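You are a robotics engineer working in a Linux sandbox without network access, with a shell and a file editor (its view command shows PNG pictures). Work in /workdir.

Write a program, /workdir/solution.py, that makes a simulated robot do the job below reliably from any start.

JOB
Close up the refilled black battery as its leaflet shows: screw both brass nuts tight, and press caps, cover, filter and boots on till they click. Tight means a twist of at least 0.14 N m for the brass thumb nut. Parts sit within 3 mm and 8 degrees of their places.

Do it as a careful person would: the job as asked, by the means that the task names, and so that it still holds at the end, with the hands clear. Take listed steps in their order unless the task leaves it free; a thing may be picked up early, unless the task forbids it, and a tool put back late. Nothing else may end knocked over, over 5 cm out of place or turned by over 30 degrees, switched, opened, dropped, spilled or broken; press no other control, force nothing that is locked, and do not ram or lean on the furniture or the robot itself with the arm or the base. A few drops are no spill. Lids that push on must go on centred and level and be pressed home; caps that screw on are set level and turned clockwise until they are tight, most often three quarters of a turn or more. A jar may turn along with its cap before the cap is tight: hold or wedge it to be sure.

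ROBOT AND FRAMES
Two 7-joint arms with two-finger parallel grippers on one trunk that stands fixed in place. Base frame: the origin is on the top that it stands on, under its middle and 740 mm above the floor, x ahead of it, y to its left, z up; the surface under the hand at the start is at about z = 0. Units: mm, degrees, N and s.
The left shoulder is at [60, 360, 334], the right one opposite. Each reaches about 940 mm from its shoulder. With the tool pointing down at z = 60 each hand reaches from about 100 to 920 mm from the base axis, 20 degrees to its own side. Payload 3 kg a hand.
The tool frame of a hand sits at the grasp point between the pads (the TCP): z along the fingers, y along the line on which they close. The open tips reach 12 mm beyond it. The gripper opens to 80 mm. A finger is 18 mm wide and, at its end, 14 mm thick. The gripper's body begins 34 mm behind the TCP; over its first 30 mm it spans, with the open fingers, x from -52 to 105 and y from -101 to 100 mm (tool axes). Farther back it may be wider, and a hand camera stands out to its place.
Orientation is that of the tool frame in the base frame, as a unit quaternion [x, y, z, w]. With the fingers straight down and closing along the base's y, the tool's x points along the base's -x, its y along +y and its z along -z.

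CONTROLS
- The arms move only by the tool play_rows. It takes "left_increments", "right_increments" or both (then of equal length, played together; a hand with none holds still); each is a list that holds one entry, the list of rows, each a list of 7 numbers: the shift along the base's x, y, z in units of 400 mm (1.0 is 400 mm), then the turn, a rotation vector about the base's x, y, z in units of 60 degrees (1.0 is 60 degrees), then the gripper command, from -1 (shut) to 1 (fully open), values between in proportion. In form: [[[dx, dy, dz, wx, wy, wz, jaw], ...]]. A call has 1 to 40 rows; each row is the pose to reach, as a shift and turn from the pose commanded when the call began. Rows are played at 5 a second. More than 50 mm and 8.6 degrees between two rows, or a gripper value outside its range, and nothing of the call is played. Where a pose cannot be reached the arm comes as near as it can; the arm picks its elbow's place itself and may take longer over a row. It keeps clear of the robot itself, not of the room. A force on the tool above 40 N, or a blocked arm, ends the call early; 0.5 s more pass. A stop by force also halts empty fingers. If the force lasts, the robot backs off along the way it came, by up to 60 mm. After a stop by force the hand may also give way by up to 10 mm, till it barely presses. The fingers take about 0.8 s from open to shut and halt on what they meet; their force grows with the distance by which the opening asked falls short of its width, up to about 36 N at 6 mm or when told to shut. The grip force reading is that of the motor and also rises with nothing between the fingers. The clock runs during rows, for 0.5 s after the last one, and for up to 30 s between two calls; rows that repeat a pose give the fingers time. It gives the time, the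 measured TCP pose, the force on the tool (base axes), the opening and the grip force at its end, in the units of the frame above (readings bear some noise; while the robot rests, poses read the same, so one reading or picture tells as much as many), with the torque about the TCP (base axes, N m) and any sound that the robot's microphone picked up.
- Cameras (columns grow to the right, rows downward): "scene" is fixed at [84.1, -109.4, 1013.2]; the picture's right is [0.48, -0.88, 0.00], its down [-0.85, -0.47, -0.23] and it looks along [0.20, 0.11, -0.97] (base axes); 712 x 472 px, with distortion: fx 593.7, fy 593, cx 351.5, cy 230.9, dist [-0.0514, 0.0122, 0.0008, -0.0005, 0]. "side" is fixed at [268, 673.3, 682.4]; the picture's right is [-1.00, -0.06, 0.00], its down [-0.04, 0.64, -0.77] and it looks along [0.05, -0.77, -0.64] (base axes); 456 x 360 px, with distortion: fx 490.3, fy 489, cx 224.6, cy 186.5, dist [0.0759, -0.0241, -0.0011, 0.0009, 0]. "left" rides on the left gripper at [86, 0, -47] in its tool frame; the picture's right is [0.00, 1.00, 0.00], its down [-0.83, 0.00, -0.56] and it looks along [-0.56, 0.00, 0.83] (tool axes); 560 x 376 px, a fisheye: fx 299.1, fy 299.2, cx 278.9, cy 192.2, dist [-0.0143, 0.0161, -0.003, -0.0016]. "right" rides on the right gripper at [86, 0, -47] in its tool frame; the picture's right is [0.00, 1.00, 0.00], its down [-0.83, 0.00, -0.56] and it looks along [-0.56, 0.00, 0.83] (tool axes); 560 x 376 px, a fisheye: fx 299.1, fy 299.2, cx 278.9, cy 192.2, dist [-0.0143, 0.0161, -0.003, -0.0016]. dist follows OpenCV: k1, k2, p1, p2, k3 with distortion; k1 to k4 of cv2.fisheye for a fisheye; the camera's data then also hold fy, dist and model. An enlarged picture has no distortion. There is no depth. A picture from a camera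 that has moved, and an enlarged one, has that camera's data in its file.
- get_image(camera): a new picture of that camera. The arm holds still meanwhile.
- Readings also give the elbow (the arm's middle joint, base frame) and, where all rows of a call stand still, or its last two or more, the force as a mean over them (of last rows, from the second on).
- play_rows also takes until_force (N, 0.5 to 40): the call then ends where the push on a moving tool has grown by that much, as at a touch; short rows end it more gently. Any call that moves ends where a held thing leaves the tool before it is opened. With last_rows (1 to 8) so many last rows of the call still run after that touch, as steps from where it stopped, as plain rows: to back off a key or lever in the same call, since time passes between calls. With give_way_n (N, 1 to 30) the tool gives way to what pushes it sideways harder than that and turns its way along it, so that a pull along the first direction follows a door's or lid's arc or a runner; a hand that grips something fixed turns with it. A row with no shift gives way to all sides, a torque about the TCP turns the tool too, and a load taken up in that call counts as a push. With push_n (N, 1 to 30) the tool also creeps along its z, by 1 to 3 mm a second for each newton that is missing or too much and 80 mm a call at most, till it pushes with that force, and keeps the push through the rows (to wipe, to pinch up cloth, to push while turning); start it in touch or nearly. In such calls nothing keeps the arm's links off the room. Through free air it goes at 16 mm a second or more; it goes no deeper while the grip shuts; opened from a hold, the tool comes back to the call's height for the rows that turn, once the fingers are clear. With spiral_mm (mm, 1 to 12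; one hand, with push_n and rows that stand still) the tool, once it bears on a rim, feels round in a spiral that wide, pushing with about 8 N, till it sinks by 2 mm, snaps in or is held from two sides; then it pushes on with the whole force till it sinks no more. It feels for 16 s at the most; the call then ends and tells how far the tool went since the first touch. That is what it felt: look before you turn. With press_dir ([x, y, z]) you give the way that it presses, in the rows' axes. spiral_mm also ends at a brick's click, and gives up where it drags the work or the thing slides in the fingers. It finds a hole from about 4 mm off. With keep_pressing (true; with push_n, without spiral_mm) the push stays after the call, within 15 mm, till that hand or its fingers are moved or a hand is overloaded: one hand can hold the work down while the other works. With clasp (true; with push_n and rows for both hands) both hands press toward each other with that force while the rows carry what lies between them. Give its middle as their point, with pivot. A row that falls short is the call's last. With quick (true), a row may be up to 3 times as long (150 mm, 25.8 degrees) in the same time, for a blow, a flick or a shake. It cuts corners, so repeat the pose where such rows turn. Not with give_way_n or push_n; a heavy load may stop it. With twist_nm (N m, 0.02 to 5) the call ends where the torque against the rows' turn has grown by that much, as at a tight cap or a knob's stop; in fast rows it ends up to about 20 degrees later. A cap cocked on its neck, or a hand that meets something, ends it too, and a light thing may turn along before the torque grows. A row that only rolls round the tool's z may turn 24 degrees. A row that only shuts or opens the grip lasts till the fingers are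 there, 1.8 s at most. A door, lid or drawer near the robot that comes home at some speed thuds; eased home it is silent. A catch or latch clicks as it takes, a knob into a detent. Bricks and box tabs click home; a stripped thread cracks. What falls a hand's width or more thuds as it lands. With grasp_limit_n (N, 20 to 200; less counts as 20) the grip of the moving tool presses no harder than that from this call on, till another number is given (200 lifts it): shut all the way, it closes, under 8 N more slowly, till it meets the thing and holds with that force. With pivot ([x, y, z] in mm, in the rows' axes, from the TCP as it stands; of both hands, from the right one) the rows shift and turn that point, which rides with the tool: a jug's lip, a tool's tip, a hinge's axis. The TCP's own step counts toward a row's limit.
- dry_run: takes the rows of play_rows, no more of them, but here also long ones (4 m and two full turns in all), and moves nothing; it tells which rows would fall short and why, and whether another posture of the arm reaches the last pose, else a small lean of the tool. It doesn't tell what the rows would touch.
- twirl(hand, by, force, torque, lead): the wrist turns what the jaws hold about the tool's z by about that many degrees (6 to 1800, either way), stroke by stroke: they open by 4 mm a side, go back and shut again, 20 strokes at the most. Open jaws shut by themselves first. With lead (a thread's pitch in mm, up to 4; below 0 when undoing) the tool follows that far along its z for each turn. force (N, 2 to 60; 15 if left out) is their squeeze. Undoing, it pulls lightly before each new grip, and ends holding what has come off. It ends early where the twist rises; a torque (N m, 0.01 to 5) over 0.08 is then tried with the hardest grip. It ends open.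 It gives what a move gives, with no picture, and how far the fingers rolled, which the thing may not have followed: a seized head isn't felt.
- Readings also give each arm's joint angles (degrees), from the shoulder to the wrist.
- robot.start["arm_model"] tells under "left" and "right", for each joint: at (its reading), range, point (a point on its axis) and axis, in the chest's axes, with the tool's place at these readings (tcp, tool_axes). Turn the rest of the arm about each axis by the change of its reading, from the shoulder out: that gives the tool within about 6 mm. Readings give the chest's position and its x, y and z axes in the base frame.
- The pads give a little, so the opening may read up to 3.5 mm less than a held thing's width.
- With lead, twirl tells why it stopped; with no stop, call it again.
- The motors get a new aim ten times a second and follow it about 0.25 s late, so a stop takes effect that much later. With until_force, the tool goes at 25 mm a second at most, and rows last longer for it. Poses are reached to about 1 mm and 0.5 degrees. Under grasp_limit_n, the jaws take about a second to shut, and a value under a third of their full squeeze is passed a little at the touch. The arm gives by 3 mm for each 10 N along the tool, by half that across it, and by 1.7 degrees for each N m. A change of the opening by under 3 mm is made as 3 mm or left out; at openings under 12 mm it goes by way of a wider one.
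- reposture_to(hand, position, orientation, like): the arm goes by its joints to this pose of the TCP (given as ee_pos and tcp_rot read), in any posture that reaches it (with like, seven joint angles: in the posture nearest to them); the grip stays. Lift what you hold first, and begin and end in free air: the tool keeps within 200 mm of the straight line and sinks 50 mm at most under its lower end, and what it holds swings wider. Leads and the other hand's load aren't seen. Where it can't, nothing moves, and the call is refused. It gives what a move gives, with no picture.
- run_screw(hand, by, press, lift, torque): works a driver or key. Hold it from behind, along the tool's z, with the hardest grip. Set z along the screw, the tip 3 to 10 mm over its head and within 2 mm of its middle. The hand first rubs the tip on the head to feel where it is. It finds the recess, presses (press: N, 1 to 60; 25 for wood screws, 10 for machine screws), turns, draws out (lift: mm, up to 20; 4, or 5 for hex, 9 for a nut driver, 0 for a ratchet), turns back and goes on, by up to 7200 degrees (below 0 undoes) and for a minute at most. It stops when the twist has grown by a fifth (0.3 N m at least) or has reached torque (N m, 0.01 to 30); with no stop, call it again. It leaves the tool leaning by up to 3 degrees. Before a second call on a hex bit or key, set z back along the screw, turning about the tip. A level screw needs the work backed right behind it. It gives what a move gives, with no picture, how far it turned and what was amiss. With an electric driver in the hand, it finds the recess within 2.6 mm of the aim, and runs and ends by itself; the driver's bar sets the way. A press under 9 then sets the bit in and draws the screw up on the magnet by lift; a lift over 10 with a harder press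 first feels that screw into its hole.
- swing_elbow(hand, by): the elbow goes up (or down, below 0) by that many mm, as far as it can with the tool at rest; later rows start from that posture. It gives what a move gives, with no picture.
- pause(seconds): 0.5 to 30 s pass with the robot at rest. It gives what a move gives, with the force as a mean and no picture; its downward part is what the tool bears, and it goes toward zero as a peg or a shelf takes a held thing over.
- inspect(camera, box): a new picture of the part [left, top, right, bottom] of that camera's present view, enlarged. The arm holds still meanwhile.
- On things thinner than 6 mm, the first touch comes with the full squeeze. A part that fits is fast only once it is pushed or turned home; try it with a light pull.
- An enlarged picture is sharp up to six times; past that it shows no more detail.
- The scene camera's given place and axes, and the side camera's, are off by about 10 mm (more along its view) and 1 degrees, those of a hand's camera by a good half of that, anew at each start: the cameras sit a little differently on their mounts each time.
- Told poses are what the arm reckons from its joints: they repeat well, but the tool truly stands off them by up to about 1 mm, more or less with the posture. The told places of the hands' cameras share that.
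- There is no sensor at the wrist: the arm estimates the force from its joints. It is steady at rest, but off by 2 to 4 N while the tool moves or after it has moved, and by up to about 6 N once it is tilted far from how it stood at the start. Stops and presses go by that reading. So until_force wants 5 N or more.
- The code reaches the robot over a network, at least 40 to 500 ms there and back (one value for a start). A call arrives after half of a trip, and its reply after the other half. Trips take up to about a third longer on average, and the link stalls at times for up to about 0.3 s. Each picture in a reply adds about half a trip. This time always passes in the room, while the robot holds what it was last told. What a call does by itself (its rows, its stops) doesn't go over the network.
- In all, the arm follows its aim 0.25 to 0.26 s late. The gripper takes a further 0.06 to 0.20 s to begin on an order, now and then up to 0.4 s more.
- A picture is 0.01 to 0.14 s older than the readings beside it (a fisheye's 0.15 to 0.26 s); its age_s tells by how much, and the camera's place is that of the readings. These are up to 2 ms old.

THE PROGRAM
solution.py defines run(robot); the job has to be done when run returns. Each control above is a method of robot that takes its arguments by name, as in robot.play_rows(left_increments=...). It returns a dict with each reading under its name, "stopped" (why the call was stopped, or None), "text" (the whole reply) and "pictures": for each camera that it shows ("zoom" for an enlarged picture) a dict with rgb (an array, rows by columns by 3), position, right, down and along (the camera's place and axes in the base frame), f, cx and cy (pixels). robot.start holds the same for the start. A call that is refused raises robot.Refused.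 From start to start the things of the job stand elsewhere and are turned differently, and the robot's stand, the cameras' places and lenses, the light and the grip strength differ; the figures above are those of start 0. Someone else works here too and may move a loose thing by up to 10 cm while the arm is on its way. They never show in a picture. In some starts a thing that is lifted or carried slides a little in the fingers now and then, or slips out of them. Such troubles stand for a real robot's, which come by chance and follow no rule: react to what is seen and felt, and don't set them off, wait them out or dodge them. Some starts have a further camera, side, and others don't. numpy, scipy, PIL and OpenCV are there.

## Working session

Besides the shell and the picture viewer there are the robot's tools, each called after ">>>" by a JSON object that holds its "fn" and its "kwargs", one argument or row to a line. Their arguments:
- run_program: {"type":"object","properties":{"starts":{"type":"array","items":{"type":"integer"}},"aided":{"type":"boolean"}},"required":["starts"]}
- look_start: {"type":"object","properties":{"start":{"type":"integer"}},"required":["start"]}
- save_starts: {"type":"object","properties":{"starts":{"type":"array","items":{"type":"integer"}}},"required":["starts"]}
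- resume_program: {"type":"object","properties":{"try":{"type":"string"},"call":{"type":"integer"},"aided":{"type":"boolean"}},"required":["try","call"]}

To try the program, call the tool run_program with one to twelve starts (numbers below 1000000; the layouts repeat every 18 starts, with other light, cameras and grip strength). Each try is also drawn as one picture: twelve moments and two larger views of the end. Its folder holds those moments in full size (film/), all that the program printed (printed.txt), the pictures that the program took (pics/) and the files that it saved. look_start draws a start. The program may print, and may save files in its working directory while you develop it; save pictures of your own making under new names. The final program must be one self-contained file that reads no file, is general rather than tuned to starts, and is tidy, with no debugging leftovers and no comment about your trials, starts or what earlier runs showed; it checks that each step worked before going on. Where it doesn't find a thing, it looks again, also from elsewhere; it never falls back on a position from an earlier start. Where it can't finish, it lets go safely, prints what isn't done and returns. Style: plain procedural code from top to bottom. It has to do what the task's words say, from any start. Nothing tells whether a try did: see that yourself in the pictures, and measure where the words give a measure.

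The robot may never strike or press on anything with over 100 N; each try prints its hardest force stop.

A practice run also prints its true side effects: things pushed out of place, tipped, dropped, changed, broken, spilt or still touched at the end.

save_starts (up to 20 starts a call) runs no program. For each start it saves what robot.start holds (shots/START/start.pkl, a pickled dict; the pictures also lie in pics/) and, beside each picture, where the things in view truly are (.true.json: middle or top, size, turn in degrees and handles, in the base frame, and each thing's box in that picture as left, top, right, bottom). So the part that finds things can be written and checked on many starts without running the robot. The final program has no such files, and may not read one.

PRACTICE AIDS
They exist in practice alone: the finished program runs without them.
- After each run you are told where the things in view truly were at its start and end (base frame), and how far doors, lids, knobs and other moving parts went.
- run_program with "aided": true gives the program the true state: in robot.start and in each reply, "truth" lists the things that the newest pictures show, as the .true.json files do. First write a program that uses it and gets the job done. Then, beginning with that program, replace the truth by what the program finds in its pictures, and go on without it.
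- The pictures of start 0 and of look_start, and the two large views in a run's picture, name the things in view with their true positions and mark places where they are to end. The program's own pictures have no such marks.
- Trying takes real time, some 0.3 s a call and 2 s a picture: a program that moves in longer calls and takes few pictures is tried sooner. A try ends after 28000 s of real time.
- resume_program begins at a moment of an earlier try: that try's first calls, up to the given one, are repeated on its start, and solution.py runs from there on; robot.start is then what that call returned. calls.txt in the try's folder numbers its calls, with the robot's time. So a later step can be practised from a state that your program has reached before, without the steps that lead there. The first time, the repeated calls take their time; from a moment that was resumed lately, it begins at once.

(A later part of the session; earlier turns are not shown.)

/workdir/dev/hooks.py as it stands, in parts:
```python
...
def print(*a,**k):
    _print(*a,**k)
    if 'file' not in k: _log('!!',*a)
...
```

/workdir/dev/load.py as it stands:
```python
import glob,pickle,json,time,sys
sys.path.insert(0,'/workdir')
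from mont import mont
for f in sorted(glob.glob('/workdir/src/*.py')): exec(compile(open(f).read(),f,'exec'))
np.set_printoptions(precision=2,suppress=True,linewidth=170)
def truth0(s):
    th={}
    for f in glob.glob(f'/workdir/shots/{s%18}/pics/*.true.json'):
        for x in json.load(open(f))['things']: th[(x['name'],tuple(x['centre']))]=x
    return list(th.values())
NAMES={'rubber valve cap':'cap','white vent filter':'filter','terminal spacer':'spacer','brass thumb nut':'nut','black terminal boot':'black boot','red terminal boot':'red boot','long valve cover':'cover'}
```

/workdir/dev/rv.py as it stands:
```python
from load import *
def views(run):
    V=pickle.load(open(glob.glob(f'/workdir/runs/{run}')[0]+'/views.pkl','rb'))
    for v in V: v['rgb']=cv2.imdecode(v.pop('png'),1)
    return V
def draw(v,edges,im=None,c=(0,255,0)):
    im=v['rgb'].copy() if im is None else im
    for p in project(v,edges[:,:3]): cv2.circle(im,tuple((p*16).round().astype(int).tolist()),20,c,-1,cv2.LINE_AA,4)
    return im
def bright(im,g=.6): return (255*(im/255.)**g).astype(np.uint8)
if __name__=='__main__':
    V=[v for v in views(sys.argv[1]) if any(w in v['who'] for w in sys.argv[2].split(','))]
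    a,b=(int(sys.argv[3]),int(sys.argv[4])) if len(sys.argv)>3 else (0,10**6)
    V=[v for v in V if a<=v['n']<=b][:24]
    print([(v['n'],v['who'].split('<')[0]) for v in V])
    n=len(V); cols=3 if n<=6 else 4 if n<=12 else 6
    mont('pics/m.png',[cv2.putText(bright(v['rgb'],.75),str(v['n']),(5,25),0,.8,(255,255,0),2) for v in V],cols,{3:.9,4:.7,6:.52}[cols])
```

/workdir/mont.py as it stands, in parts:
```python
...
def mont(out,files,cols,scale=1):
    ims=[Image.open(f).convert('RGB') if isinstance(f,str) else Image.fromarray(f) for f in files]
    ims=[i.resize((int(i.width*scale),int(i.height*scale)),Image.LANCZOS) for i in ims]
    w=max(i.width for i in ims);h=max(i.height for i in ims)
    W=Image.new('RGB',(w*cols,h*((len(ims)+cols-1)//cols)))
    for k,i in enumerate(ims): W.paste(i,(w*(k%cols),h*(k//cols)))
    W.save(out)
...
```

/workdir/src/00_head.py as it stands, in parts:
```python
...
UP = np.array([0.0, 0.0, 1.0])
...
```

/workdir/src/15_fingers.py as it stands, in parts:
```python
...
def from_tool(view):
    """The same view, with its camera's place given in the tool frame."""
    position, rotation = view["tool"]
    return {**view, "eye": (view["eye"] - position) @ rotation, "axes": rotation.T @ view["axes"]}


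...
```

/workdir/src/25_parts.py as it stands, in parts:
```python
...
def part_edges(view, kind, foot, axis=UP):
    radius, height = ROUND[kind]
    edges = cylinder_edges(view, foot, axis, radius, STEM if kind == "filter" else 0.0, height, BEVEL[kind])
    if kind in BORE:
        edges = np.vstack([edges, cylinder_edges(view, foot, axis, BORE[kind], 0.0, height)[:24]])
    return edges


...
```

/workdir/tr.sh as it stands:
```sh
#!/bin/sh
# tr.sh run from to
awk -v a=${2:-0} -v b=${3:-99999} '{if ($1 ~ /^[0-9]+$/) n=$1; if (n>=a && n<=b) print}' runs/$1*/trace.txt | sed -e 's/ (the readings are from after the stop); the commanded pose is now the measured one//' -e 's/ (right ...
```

```bash
cd /workdir && ./tr.sh 010_start14 226 343 230 | grep -vE "fetch<|lower|sight|go_over|put_down|battery|STEP" | sed 's/<<module>//' | cut -d' ' -f1,3-; python3 dev/rv.py 010_start14 sight,bring_in,measure_hold,module 186 345
```

```text
226 pick_up<fetch  l [167.6,-88.9,101.2] F [-1.2,1.2,0.0] Tz 0.14 w 14.5 33.0  
 chose (1.4,'left',[329.0,-18.0,111.0,-21.0,0.0],[37,3,18,144,-2,34,35])
231 bring_in  l [330.1,-17.9,130.6] F [0.2,0.4,0.5] Tz 0.21 w 14.5 32.4  
232 bring_in  l [330.2,-18.3,120.3] F [-0.2,1.2,0.8] Tz 0.13 w 14.5 33.3  
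233 bring_in  l [330.6,-18.8,114.6] F [-1.3,0.7,3.3] Tz 0.16 w 14.5 32.7  
234 bring_in  l [331.0,-18.3,112.9] F [-1.1,0.8,-0.1] Tz 0.19 w 14.5 33.4  row 3: TOUCH
235 press_home  l [331.0,-18.3,112.9] F [-1.2,0.3,-1.2] Tz 0.2 w 14.5 32.8  
236 press_home  l [331.4,-18.7,106.6] F [-9.5,10.6,31.1] Tz 0.09 w 14.8 33.1 {'push_n': 30} heard: snap
237 let_go<press_home  l [331.3,-18.5,106.6] F [-1.3,0.0,-0.4] Tz 0.07 w 24.9 0.1  
238 press_home  l [331.0,-18.4,153.2] F [-1.0,1.4,-0.5] Tz -0.03 w 24.9 0.1  
 chose (0.0,'left',[399.0,-195.0,14.0,-100.0,0.0],[37,39,24,103,-22,42,-28])
242 pick_up<fetch  l [399.1,-194.5,93.8] F [-0.2,1.1,1.1] Tz 0.12 w 21.8 0.1  
246 pick_up<fetch  l [399.1,-193.5,14.3] F [-0.4,0.3,1.3] Tz 0.07 w 13.0 33.0  
247 pick_up<fetch  l [398.3,-192.6,93.3] F [-1.0,0.3,-0.1] Tz 0.0 w 13.0 33.1  
 chose (2.5,'left',[330.0,43.0,109.0,-91.0,0.0],[20,-5,30,153,5,32,-46])
252 bring_in  l [330.5,42.8,143.5] F [-0.4,2.2,0.2] Tz 0.11 w 13.0 32.8  
253 bring_in  l [330.4,42.4,133.6] F [-0.5,1.4,0.3] Tz 0.1 w 13.0 32.8  
254 bring_in  l [330.8,43.3,125.8] F [0.2,1.2,0.0] Tz 0.06 w 13.0 33.0  
255 bring_in  l [329.8,42.9,109.1] F [-0.3,-0.6,0.1] Tz 0.01 w 13.0 33.0  
256 let_go  l [329.9,43.0,109.1] F [-0.3,-0.5,0.1] Tz 0.01 w 22.9 0.0  
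257 <module><_run_code  l [329.5,43.4,165.0] F [-0.6,0.5,-2.1] Tz 0.09 w 22.9 0.0  
259 park<take_turn  l [329.6,43.5,330.0] F [-0.3,-0.2,-1.2] Tz -0.02 w 22.9 0.0  
261 park<take_turn  l [419.7,520.4,559.7] F [-1.3,0.9,0.2] Tz -0.01 w 22.9 0.1  
 chose (3.4,'right',[217.0,86.0,14.0,180.0,0.0],[40,16,28,142,-18,25,-96])
265 pick_up<fetch  r [217.6,86.0,93.9] F [1.7,0.4,0.0] Tz 0.08 w 23.2 0.1  
269 pick_up<fetch  r [220.4,86.2,13.7] F [2.1,-0.7,0.5] Tz 0.15 w 13.0 32.8  
270 pick_up<fetch  r [219.2,85.9,93.7] F [0.7,-0.4,-1.1] Tz 0.09 w 13.0 33.6  
 chose (2.8,'right',[329.0,-79.0,109.0,179.0,0.0],[23,-10,24,158,7,32,-138])
275 bring_in  r [330.0,-79.3,142.3] F [1.2,1.6,0.9] Tz 0.09 w 13.0 33.4  
276 bring_in  r [329.8,-78.9,132.8] F [0.9,0.7,0.4] Tz 0.15 w 13.0 33.0  
277 bring_in  r [329.6,-78.7,125.0] F [1.1,0.8,0.5] Tz 0.17 w 13.0 32.7  
278 bring_in  r [329.4,-79.7,107.9] F [1.6,0.4,1.1] Tz -0.01 w 13.0 32.9  
279 let_go  r [329.3,-79.6,107.9] F [1.6,0.5,1.3] Tz -0.01 w 22.9 0.1  
280 <module><_run_code  r [329.2,-79.9,164.9] F [2.0,-1.0,-1.8] Tz 0.04 w 22.9 0.1  
 chose (1.1,'right',[383.0,100.0,14.0,90.0,0.0],[36,26,18,124,-15,32,-25])
284 pick_up<fetch  r [383.2,100.4,93.8] F [0.9,-1.5,-1.1] Tz 0.03 w 27.0 0.0  
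288 pick_up<fetch  r [385.1,99.4,13.8] F [1.7,-0.2,0.2] Tz 0.06 w 17.1 32.7  
289 pick_up<fetch  r [385.6,98.9,93.7] F [0.3,-0.2,-0.1] Tz -0.03 w 17.1 33.0  
 chose (0.8,'right',[331.0,43.0,118.0,69.0,0.0],[34,6,22,140,-4,34,-10])
294 bring_in  r [330.7,44.0,142.7] F [1.2,-0.3,1.1] Tz 0.11 w 17.1 32.9  
295 bring_in  r [331.4,43.1,132.8] F [1.0,0.7,1.1] Tz 0.03 w 17.1 32.9  
296 bring_in  r [331.4,42.8,126.2] F [0.9,-0.9,-0.2] Tz 0.08 w 17.1 33.1  
297 bring_in  r [330.9,43.5,122.3] F [-0.7,-0.3,0.8] Tz 0.13 w 17.1 32.9  row 3: TOUCH
298 screw_tight twirl r [331.3,42.7,118.1] F [1.6,-0.3,1.2] Tz 0.16 w 28.1 0.0 {'by': 1080} fingers rolled: 1010.0 | strokes: 7
299 screw_tight  r [331.7,42.8,165.5] F [3.4,-0.5,-2.6] Tz 0.07 w 28.1 0.0  
301 park<take_turn  r [331.2,42.6,329.6] F [1.9,0.1,-0.3] Tz 0.02 w 28.1 0.0  
303 park<take_turn  r [420.1,-519.7,559.9] F [1.2,2.0,-0.6] Tz 0.05 w 28.1 0.0  
 chose (0.1,'left',[187.0,-175.0,14.0,-100.0,0.0],[42,28,33,126,-28,34,-4])
306 pick_up<fetch  l [187.3,-174.7,94.1] F [-0.2,1.0,-0.5] Tz 0.14 w 27.0 0.1  
310 pick_up<fetch  l [189.5,-175.9,13.8] F [0.5,0.7,0.4] Tz 0.03 w 17.1 33.0  
311 pick_up<fetch  l [189.0,-174.4,93.7] F [-1.2,-0.4,-1.6] Tz 0.09 w 17.1 33.0  
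 chose (0.8,'left',[329.0,-80.0,118.0,-71.0,0.0],[26,11,33,134,-10,37,-5])
316 bring_in  l [328.4,-79.5,143.1] F [-1.8,0.3,0.9] Tz 0.1 w 17.1 32.9  
317 bring_in  l [328.3,-79.3,133.2] F [-1.6,0.9,0.3] Tz 0.12 w 17.1 32.9  
318 bring_in  l [327.9,-79.0,126.0] F [-0.5,0.3,0.2] Tz 0.16 w 17.1 33.0  
319 bring_in  l [328.1,-78.9,122.5] F [-0.1,-1.1,-3.3] Tz 0.16 w 17.1 32.8  row 3: TOUCH
320 screw_tight twirl l [327.7,-78.9,119.3] F [0.0,0.2,-0.3] Tz 0.0 w 28.4 0.1 {'by': 1080} fingers rolled: 1080.0 | strokes: 7
321 screw_tight twirl l [327.4,-78.2,117.9] F [-0.8,0.3,-0.6] Tz 0.1 w 28.1 0.0 {'by': 1080} fingers rolled: 940.0 | strokes: 6
322 screw_tight  l [327.3,-78.1,164.5] F [0.2,-0.3,-1.8] Tz 0.09 w 28.1 0.0  
 chose (0.5,'left',[418.0,-138.0,24.0,-170.0,0.0],[18,37,38,112,-34,43,-94])
326 pick_up<fetch  l [418.0,-137.8,103.7] F [-0.2,0.7,0.3] Tz 0.03 w 35.1 0.1  
330 pick_up<fetch  l [418.5,-136.8,24.5] F [-1.0,0.2,0.2] Tz 0.08 w 22.3 2.3  row 2: the held thing left the tool; the commanded pose is now the measured one
331 pick_up<fetch  l [417.8,-136.5,103.8] F [-0.5,0.2,-1.3] Tz -0.07 w 22.3 2.0  
 chose (1.6,'left',[328.0,-78.0,116.0,-81.0,0.0],[22,10,36,134,-10,38,-15])
336 bring_in  l [326.9,-78.2,151.6] F [-2.5,-0.2,-0.8] Tz 0.12 w 22.3 2.0  
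337 bring_in  l [327.1,-78.4,142.6] F [-1.4,-0.6,-1.7] Tz 0.07 w 24.6 9.1  
338 bring_in  l [327.0,-78.6,135.1] F [-1.2,-1.3,-0.9] Tz 0.18 w 24.9 9.4  
339 bring_in  l [326.8,-78.2,115.6] F [-0.7,0.2,-0.9] Tz -0.01 w 24.9 9.0  
340 press_home  l [326.8,-78.2,115.6] F [-0.8,0.2,-1.0] Tz 0.0 w 24.4 32.1  
341 press_home  l [327.2,-78.3,113.9] F [-5.3,8.1,29.7] Tz 0.07 w 24.4 32.5 {'push_n': 30} heard: snap
342 let_go<press_home  l [327.0,-78.3,113.9] F [-0.6,0.1,-1.3] Tz 0.05 w 35.4 0.0  
343 press_home  l [326.7,-77.9,152.9] F [-1.3,0.3,-0.8] Tz 0.05 w 35.4 0.2  
!! boot: the arm fell short of its aim
[(189, 'sight'), (201, 'sight'), (208, 'bring_in'), (209, 'measure_hold'), (218, ''), (222, 'sight'), (229, 'bring_in'), (230, 'measure_hold'), (239, ''), (243, 'sight'), (250, 'bring_in'), (251, 'measure_hold'), (258, ''), (266, 'sight'), (273, 'bring_in'), (274, 'measure_hold'), (281, ''), (285, 'sight'), (292, 'bring_in'), (293, 'measure_hold'), (300, ''), (307, 'sight'), (314, 'bring_in'), (315, 'measure_hold')]
```

View /workdir/pics/m.png

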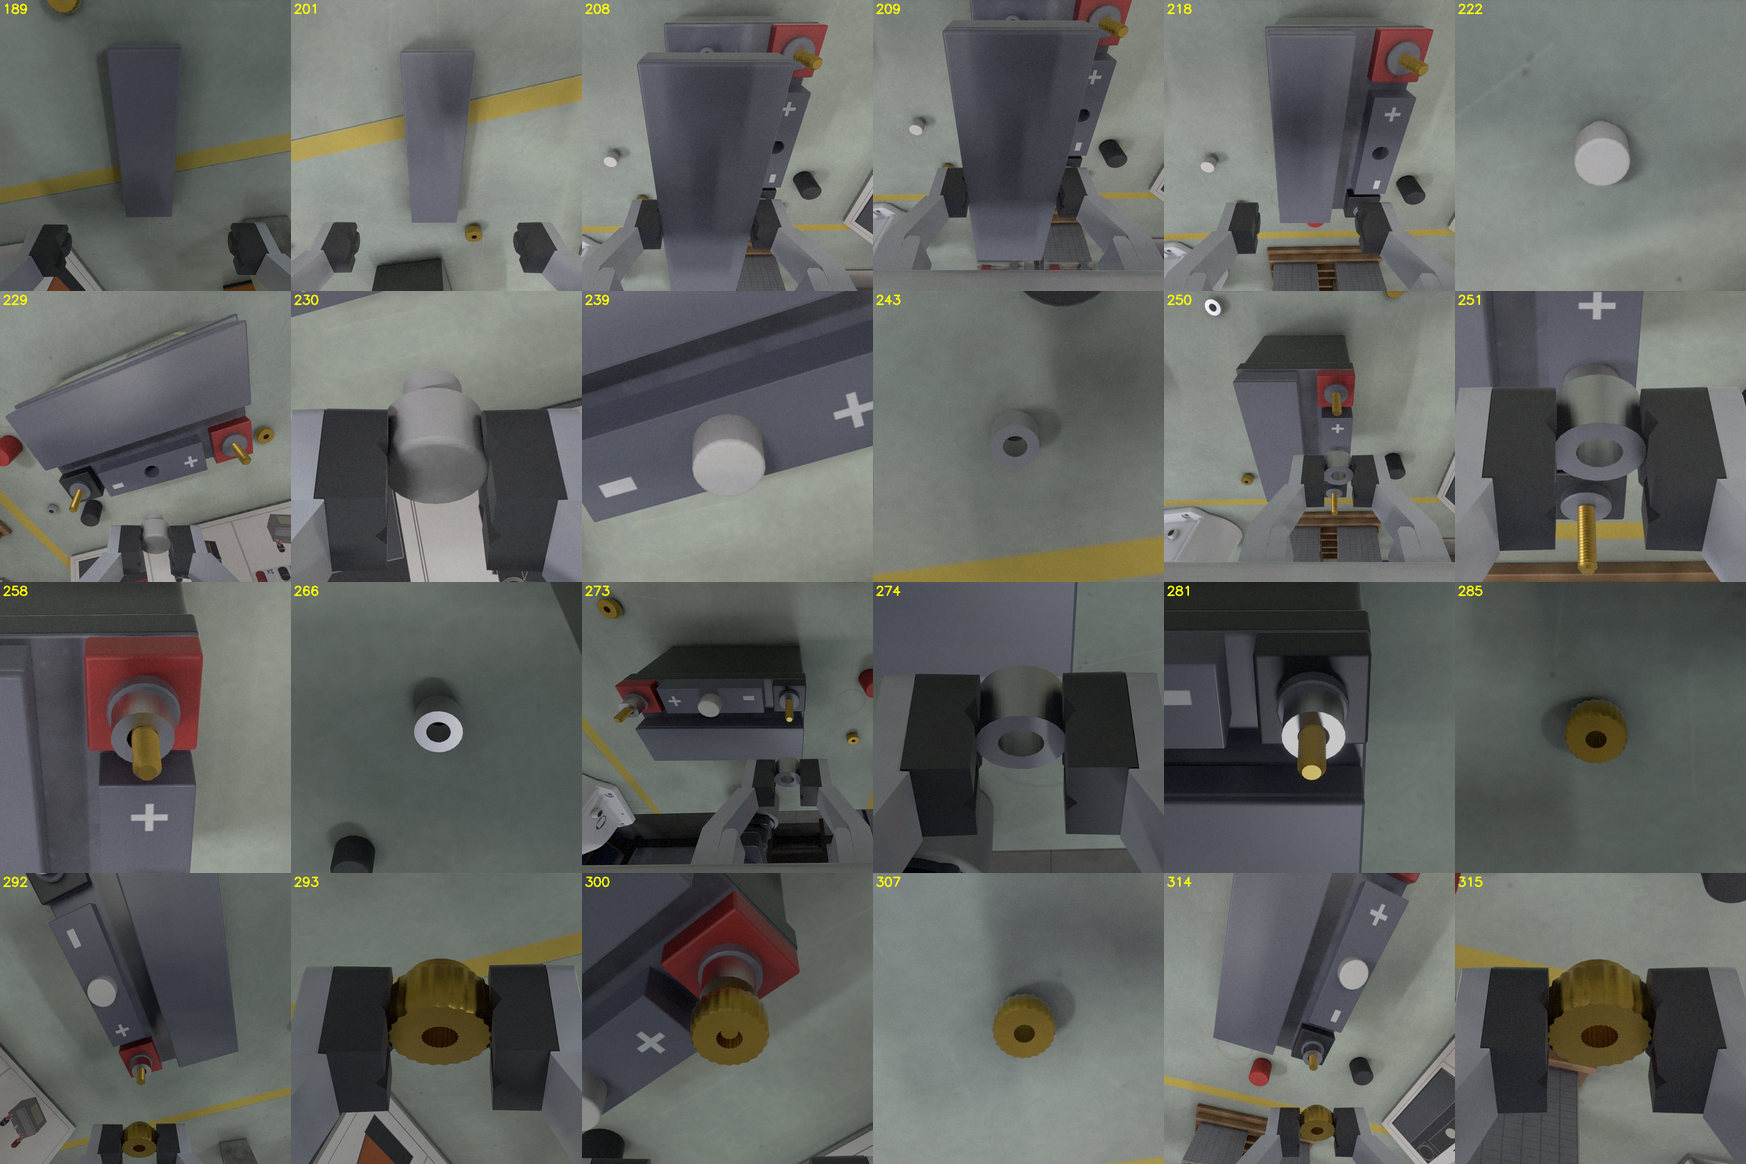

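```bash
cd /workdir && cat > dev/h1.py <<'E'
from rv import *
for s in (0,1,2,5,9):
    st=pickle.load(open(f'shots/{s}/start.pkl','rb'))
    for h in ('left',):
        p=st['pictures'][h]; R=Rotation.from_quat(st[h+'_tcp_rot']).as_matrix()
        print(s,h,(np.array(p['position'])-st[h+'_ee_pos'])@R,(np.array(p['along'])@R*100),(np.array(p['right'])@R*100),p['position'],p['along'])
ims=[]
for run,ns in (('010_start14',(90,230,274,293,335)),('011_start6',(112,142)),('011_start12',range(130,150))):
  for v in views(run):
    if v['n'] in ns and 'measure_hold' in v['who']:
        t=from_tool(v); h=v['held']; print(v['n'],h['kind'],h['foot'],v['width'])
        ims.append(draw(t,part_edges(t,h['kind'],h['foot'],-UP),bright(v['rgb'])))
mont('pics/m.png',ims,4,.8)
E
python3 dev/h1.py
```

```text
0 left [ 85.31  -0.15 -47.07] [-56.24   0.11  82.69] [  0.02 100.    -0.12] [416.4 225.1 385.2] [ 0.56  0.   -0.83]
1 left [ 85.6   0.  -46.8] [-56.27   0.04  82.66] [  0.07 100.     0.  ] [500.6 289.6 343.1] [ 0.56  0.   -0.83]
2 left [ 86.4  -0.2 -46.5] [-56.18  -0.01  82.72] [ -0.05 100.    -0.02] [428.9 -32.2 330.5] [ 0.56 -0.   -0.83]
5 left [ 85.61   0.37 -46.87] [-56.07  -0.11  82.79] [ -0.27 100.    -0.04] [448.8 107.5 370.9] [ 0.56 -0.   -0.83]
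9 left [ 85.69   0.1  -47.03] [-56.05  -0.08  82.82] [ -0.08 100.     0.04] [336.4 535.1 408.1] [ 0.56 -0.   -0.83]
90 cap [-0.36  0.   14.4 ] 12.8
230 filter [ 0.48  0.   22.5 ] 14.5
274 spacer [-0.69 -0.   13.7 ] 13.0
293 nut [ 0.27  0.   13.9 ] 17.1
335 black boot [-0.26 -0.   24.4 ] 22.3
112 cap [ 0.23 -0.   17.4 ] 11.5
142 cap [-0.42  0.   16.9 ] 12.9
141 cap [-0.06 -0.   18.  ] 13.8
```

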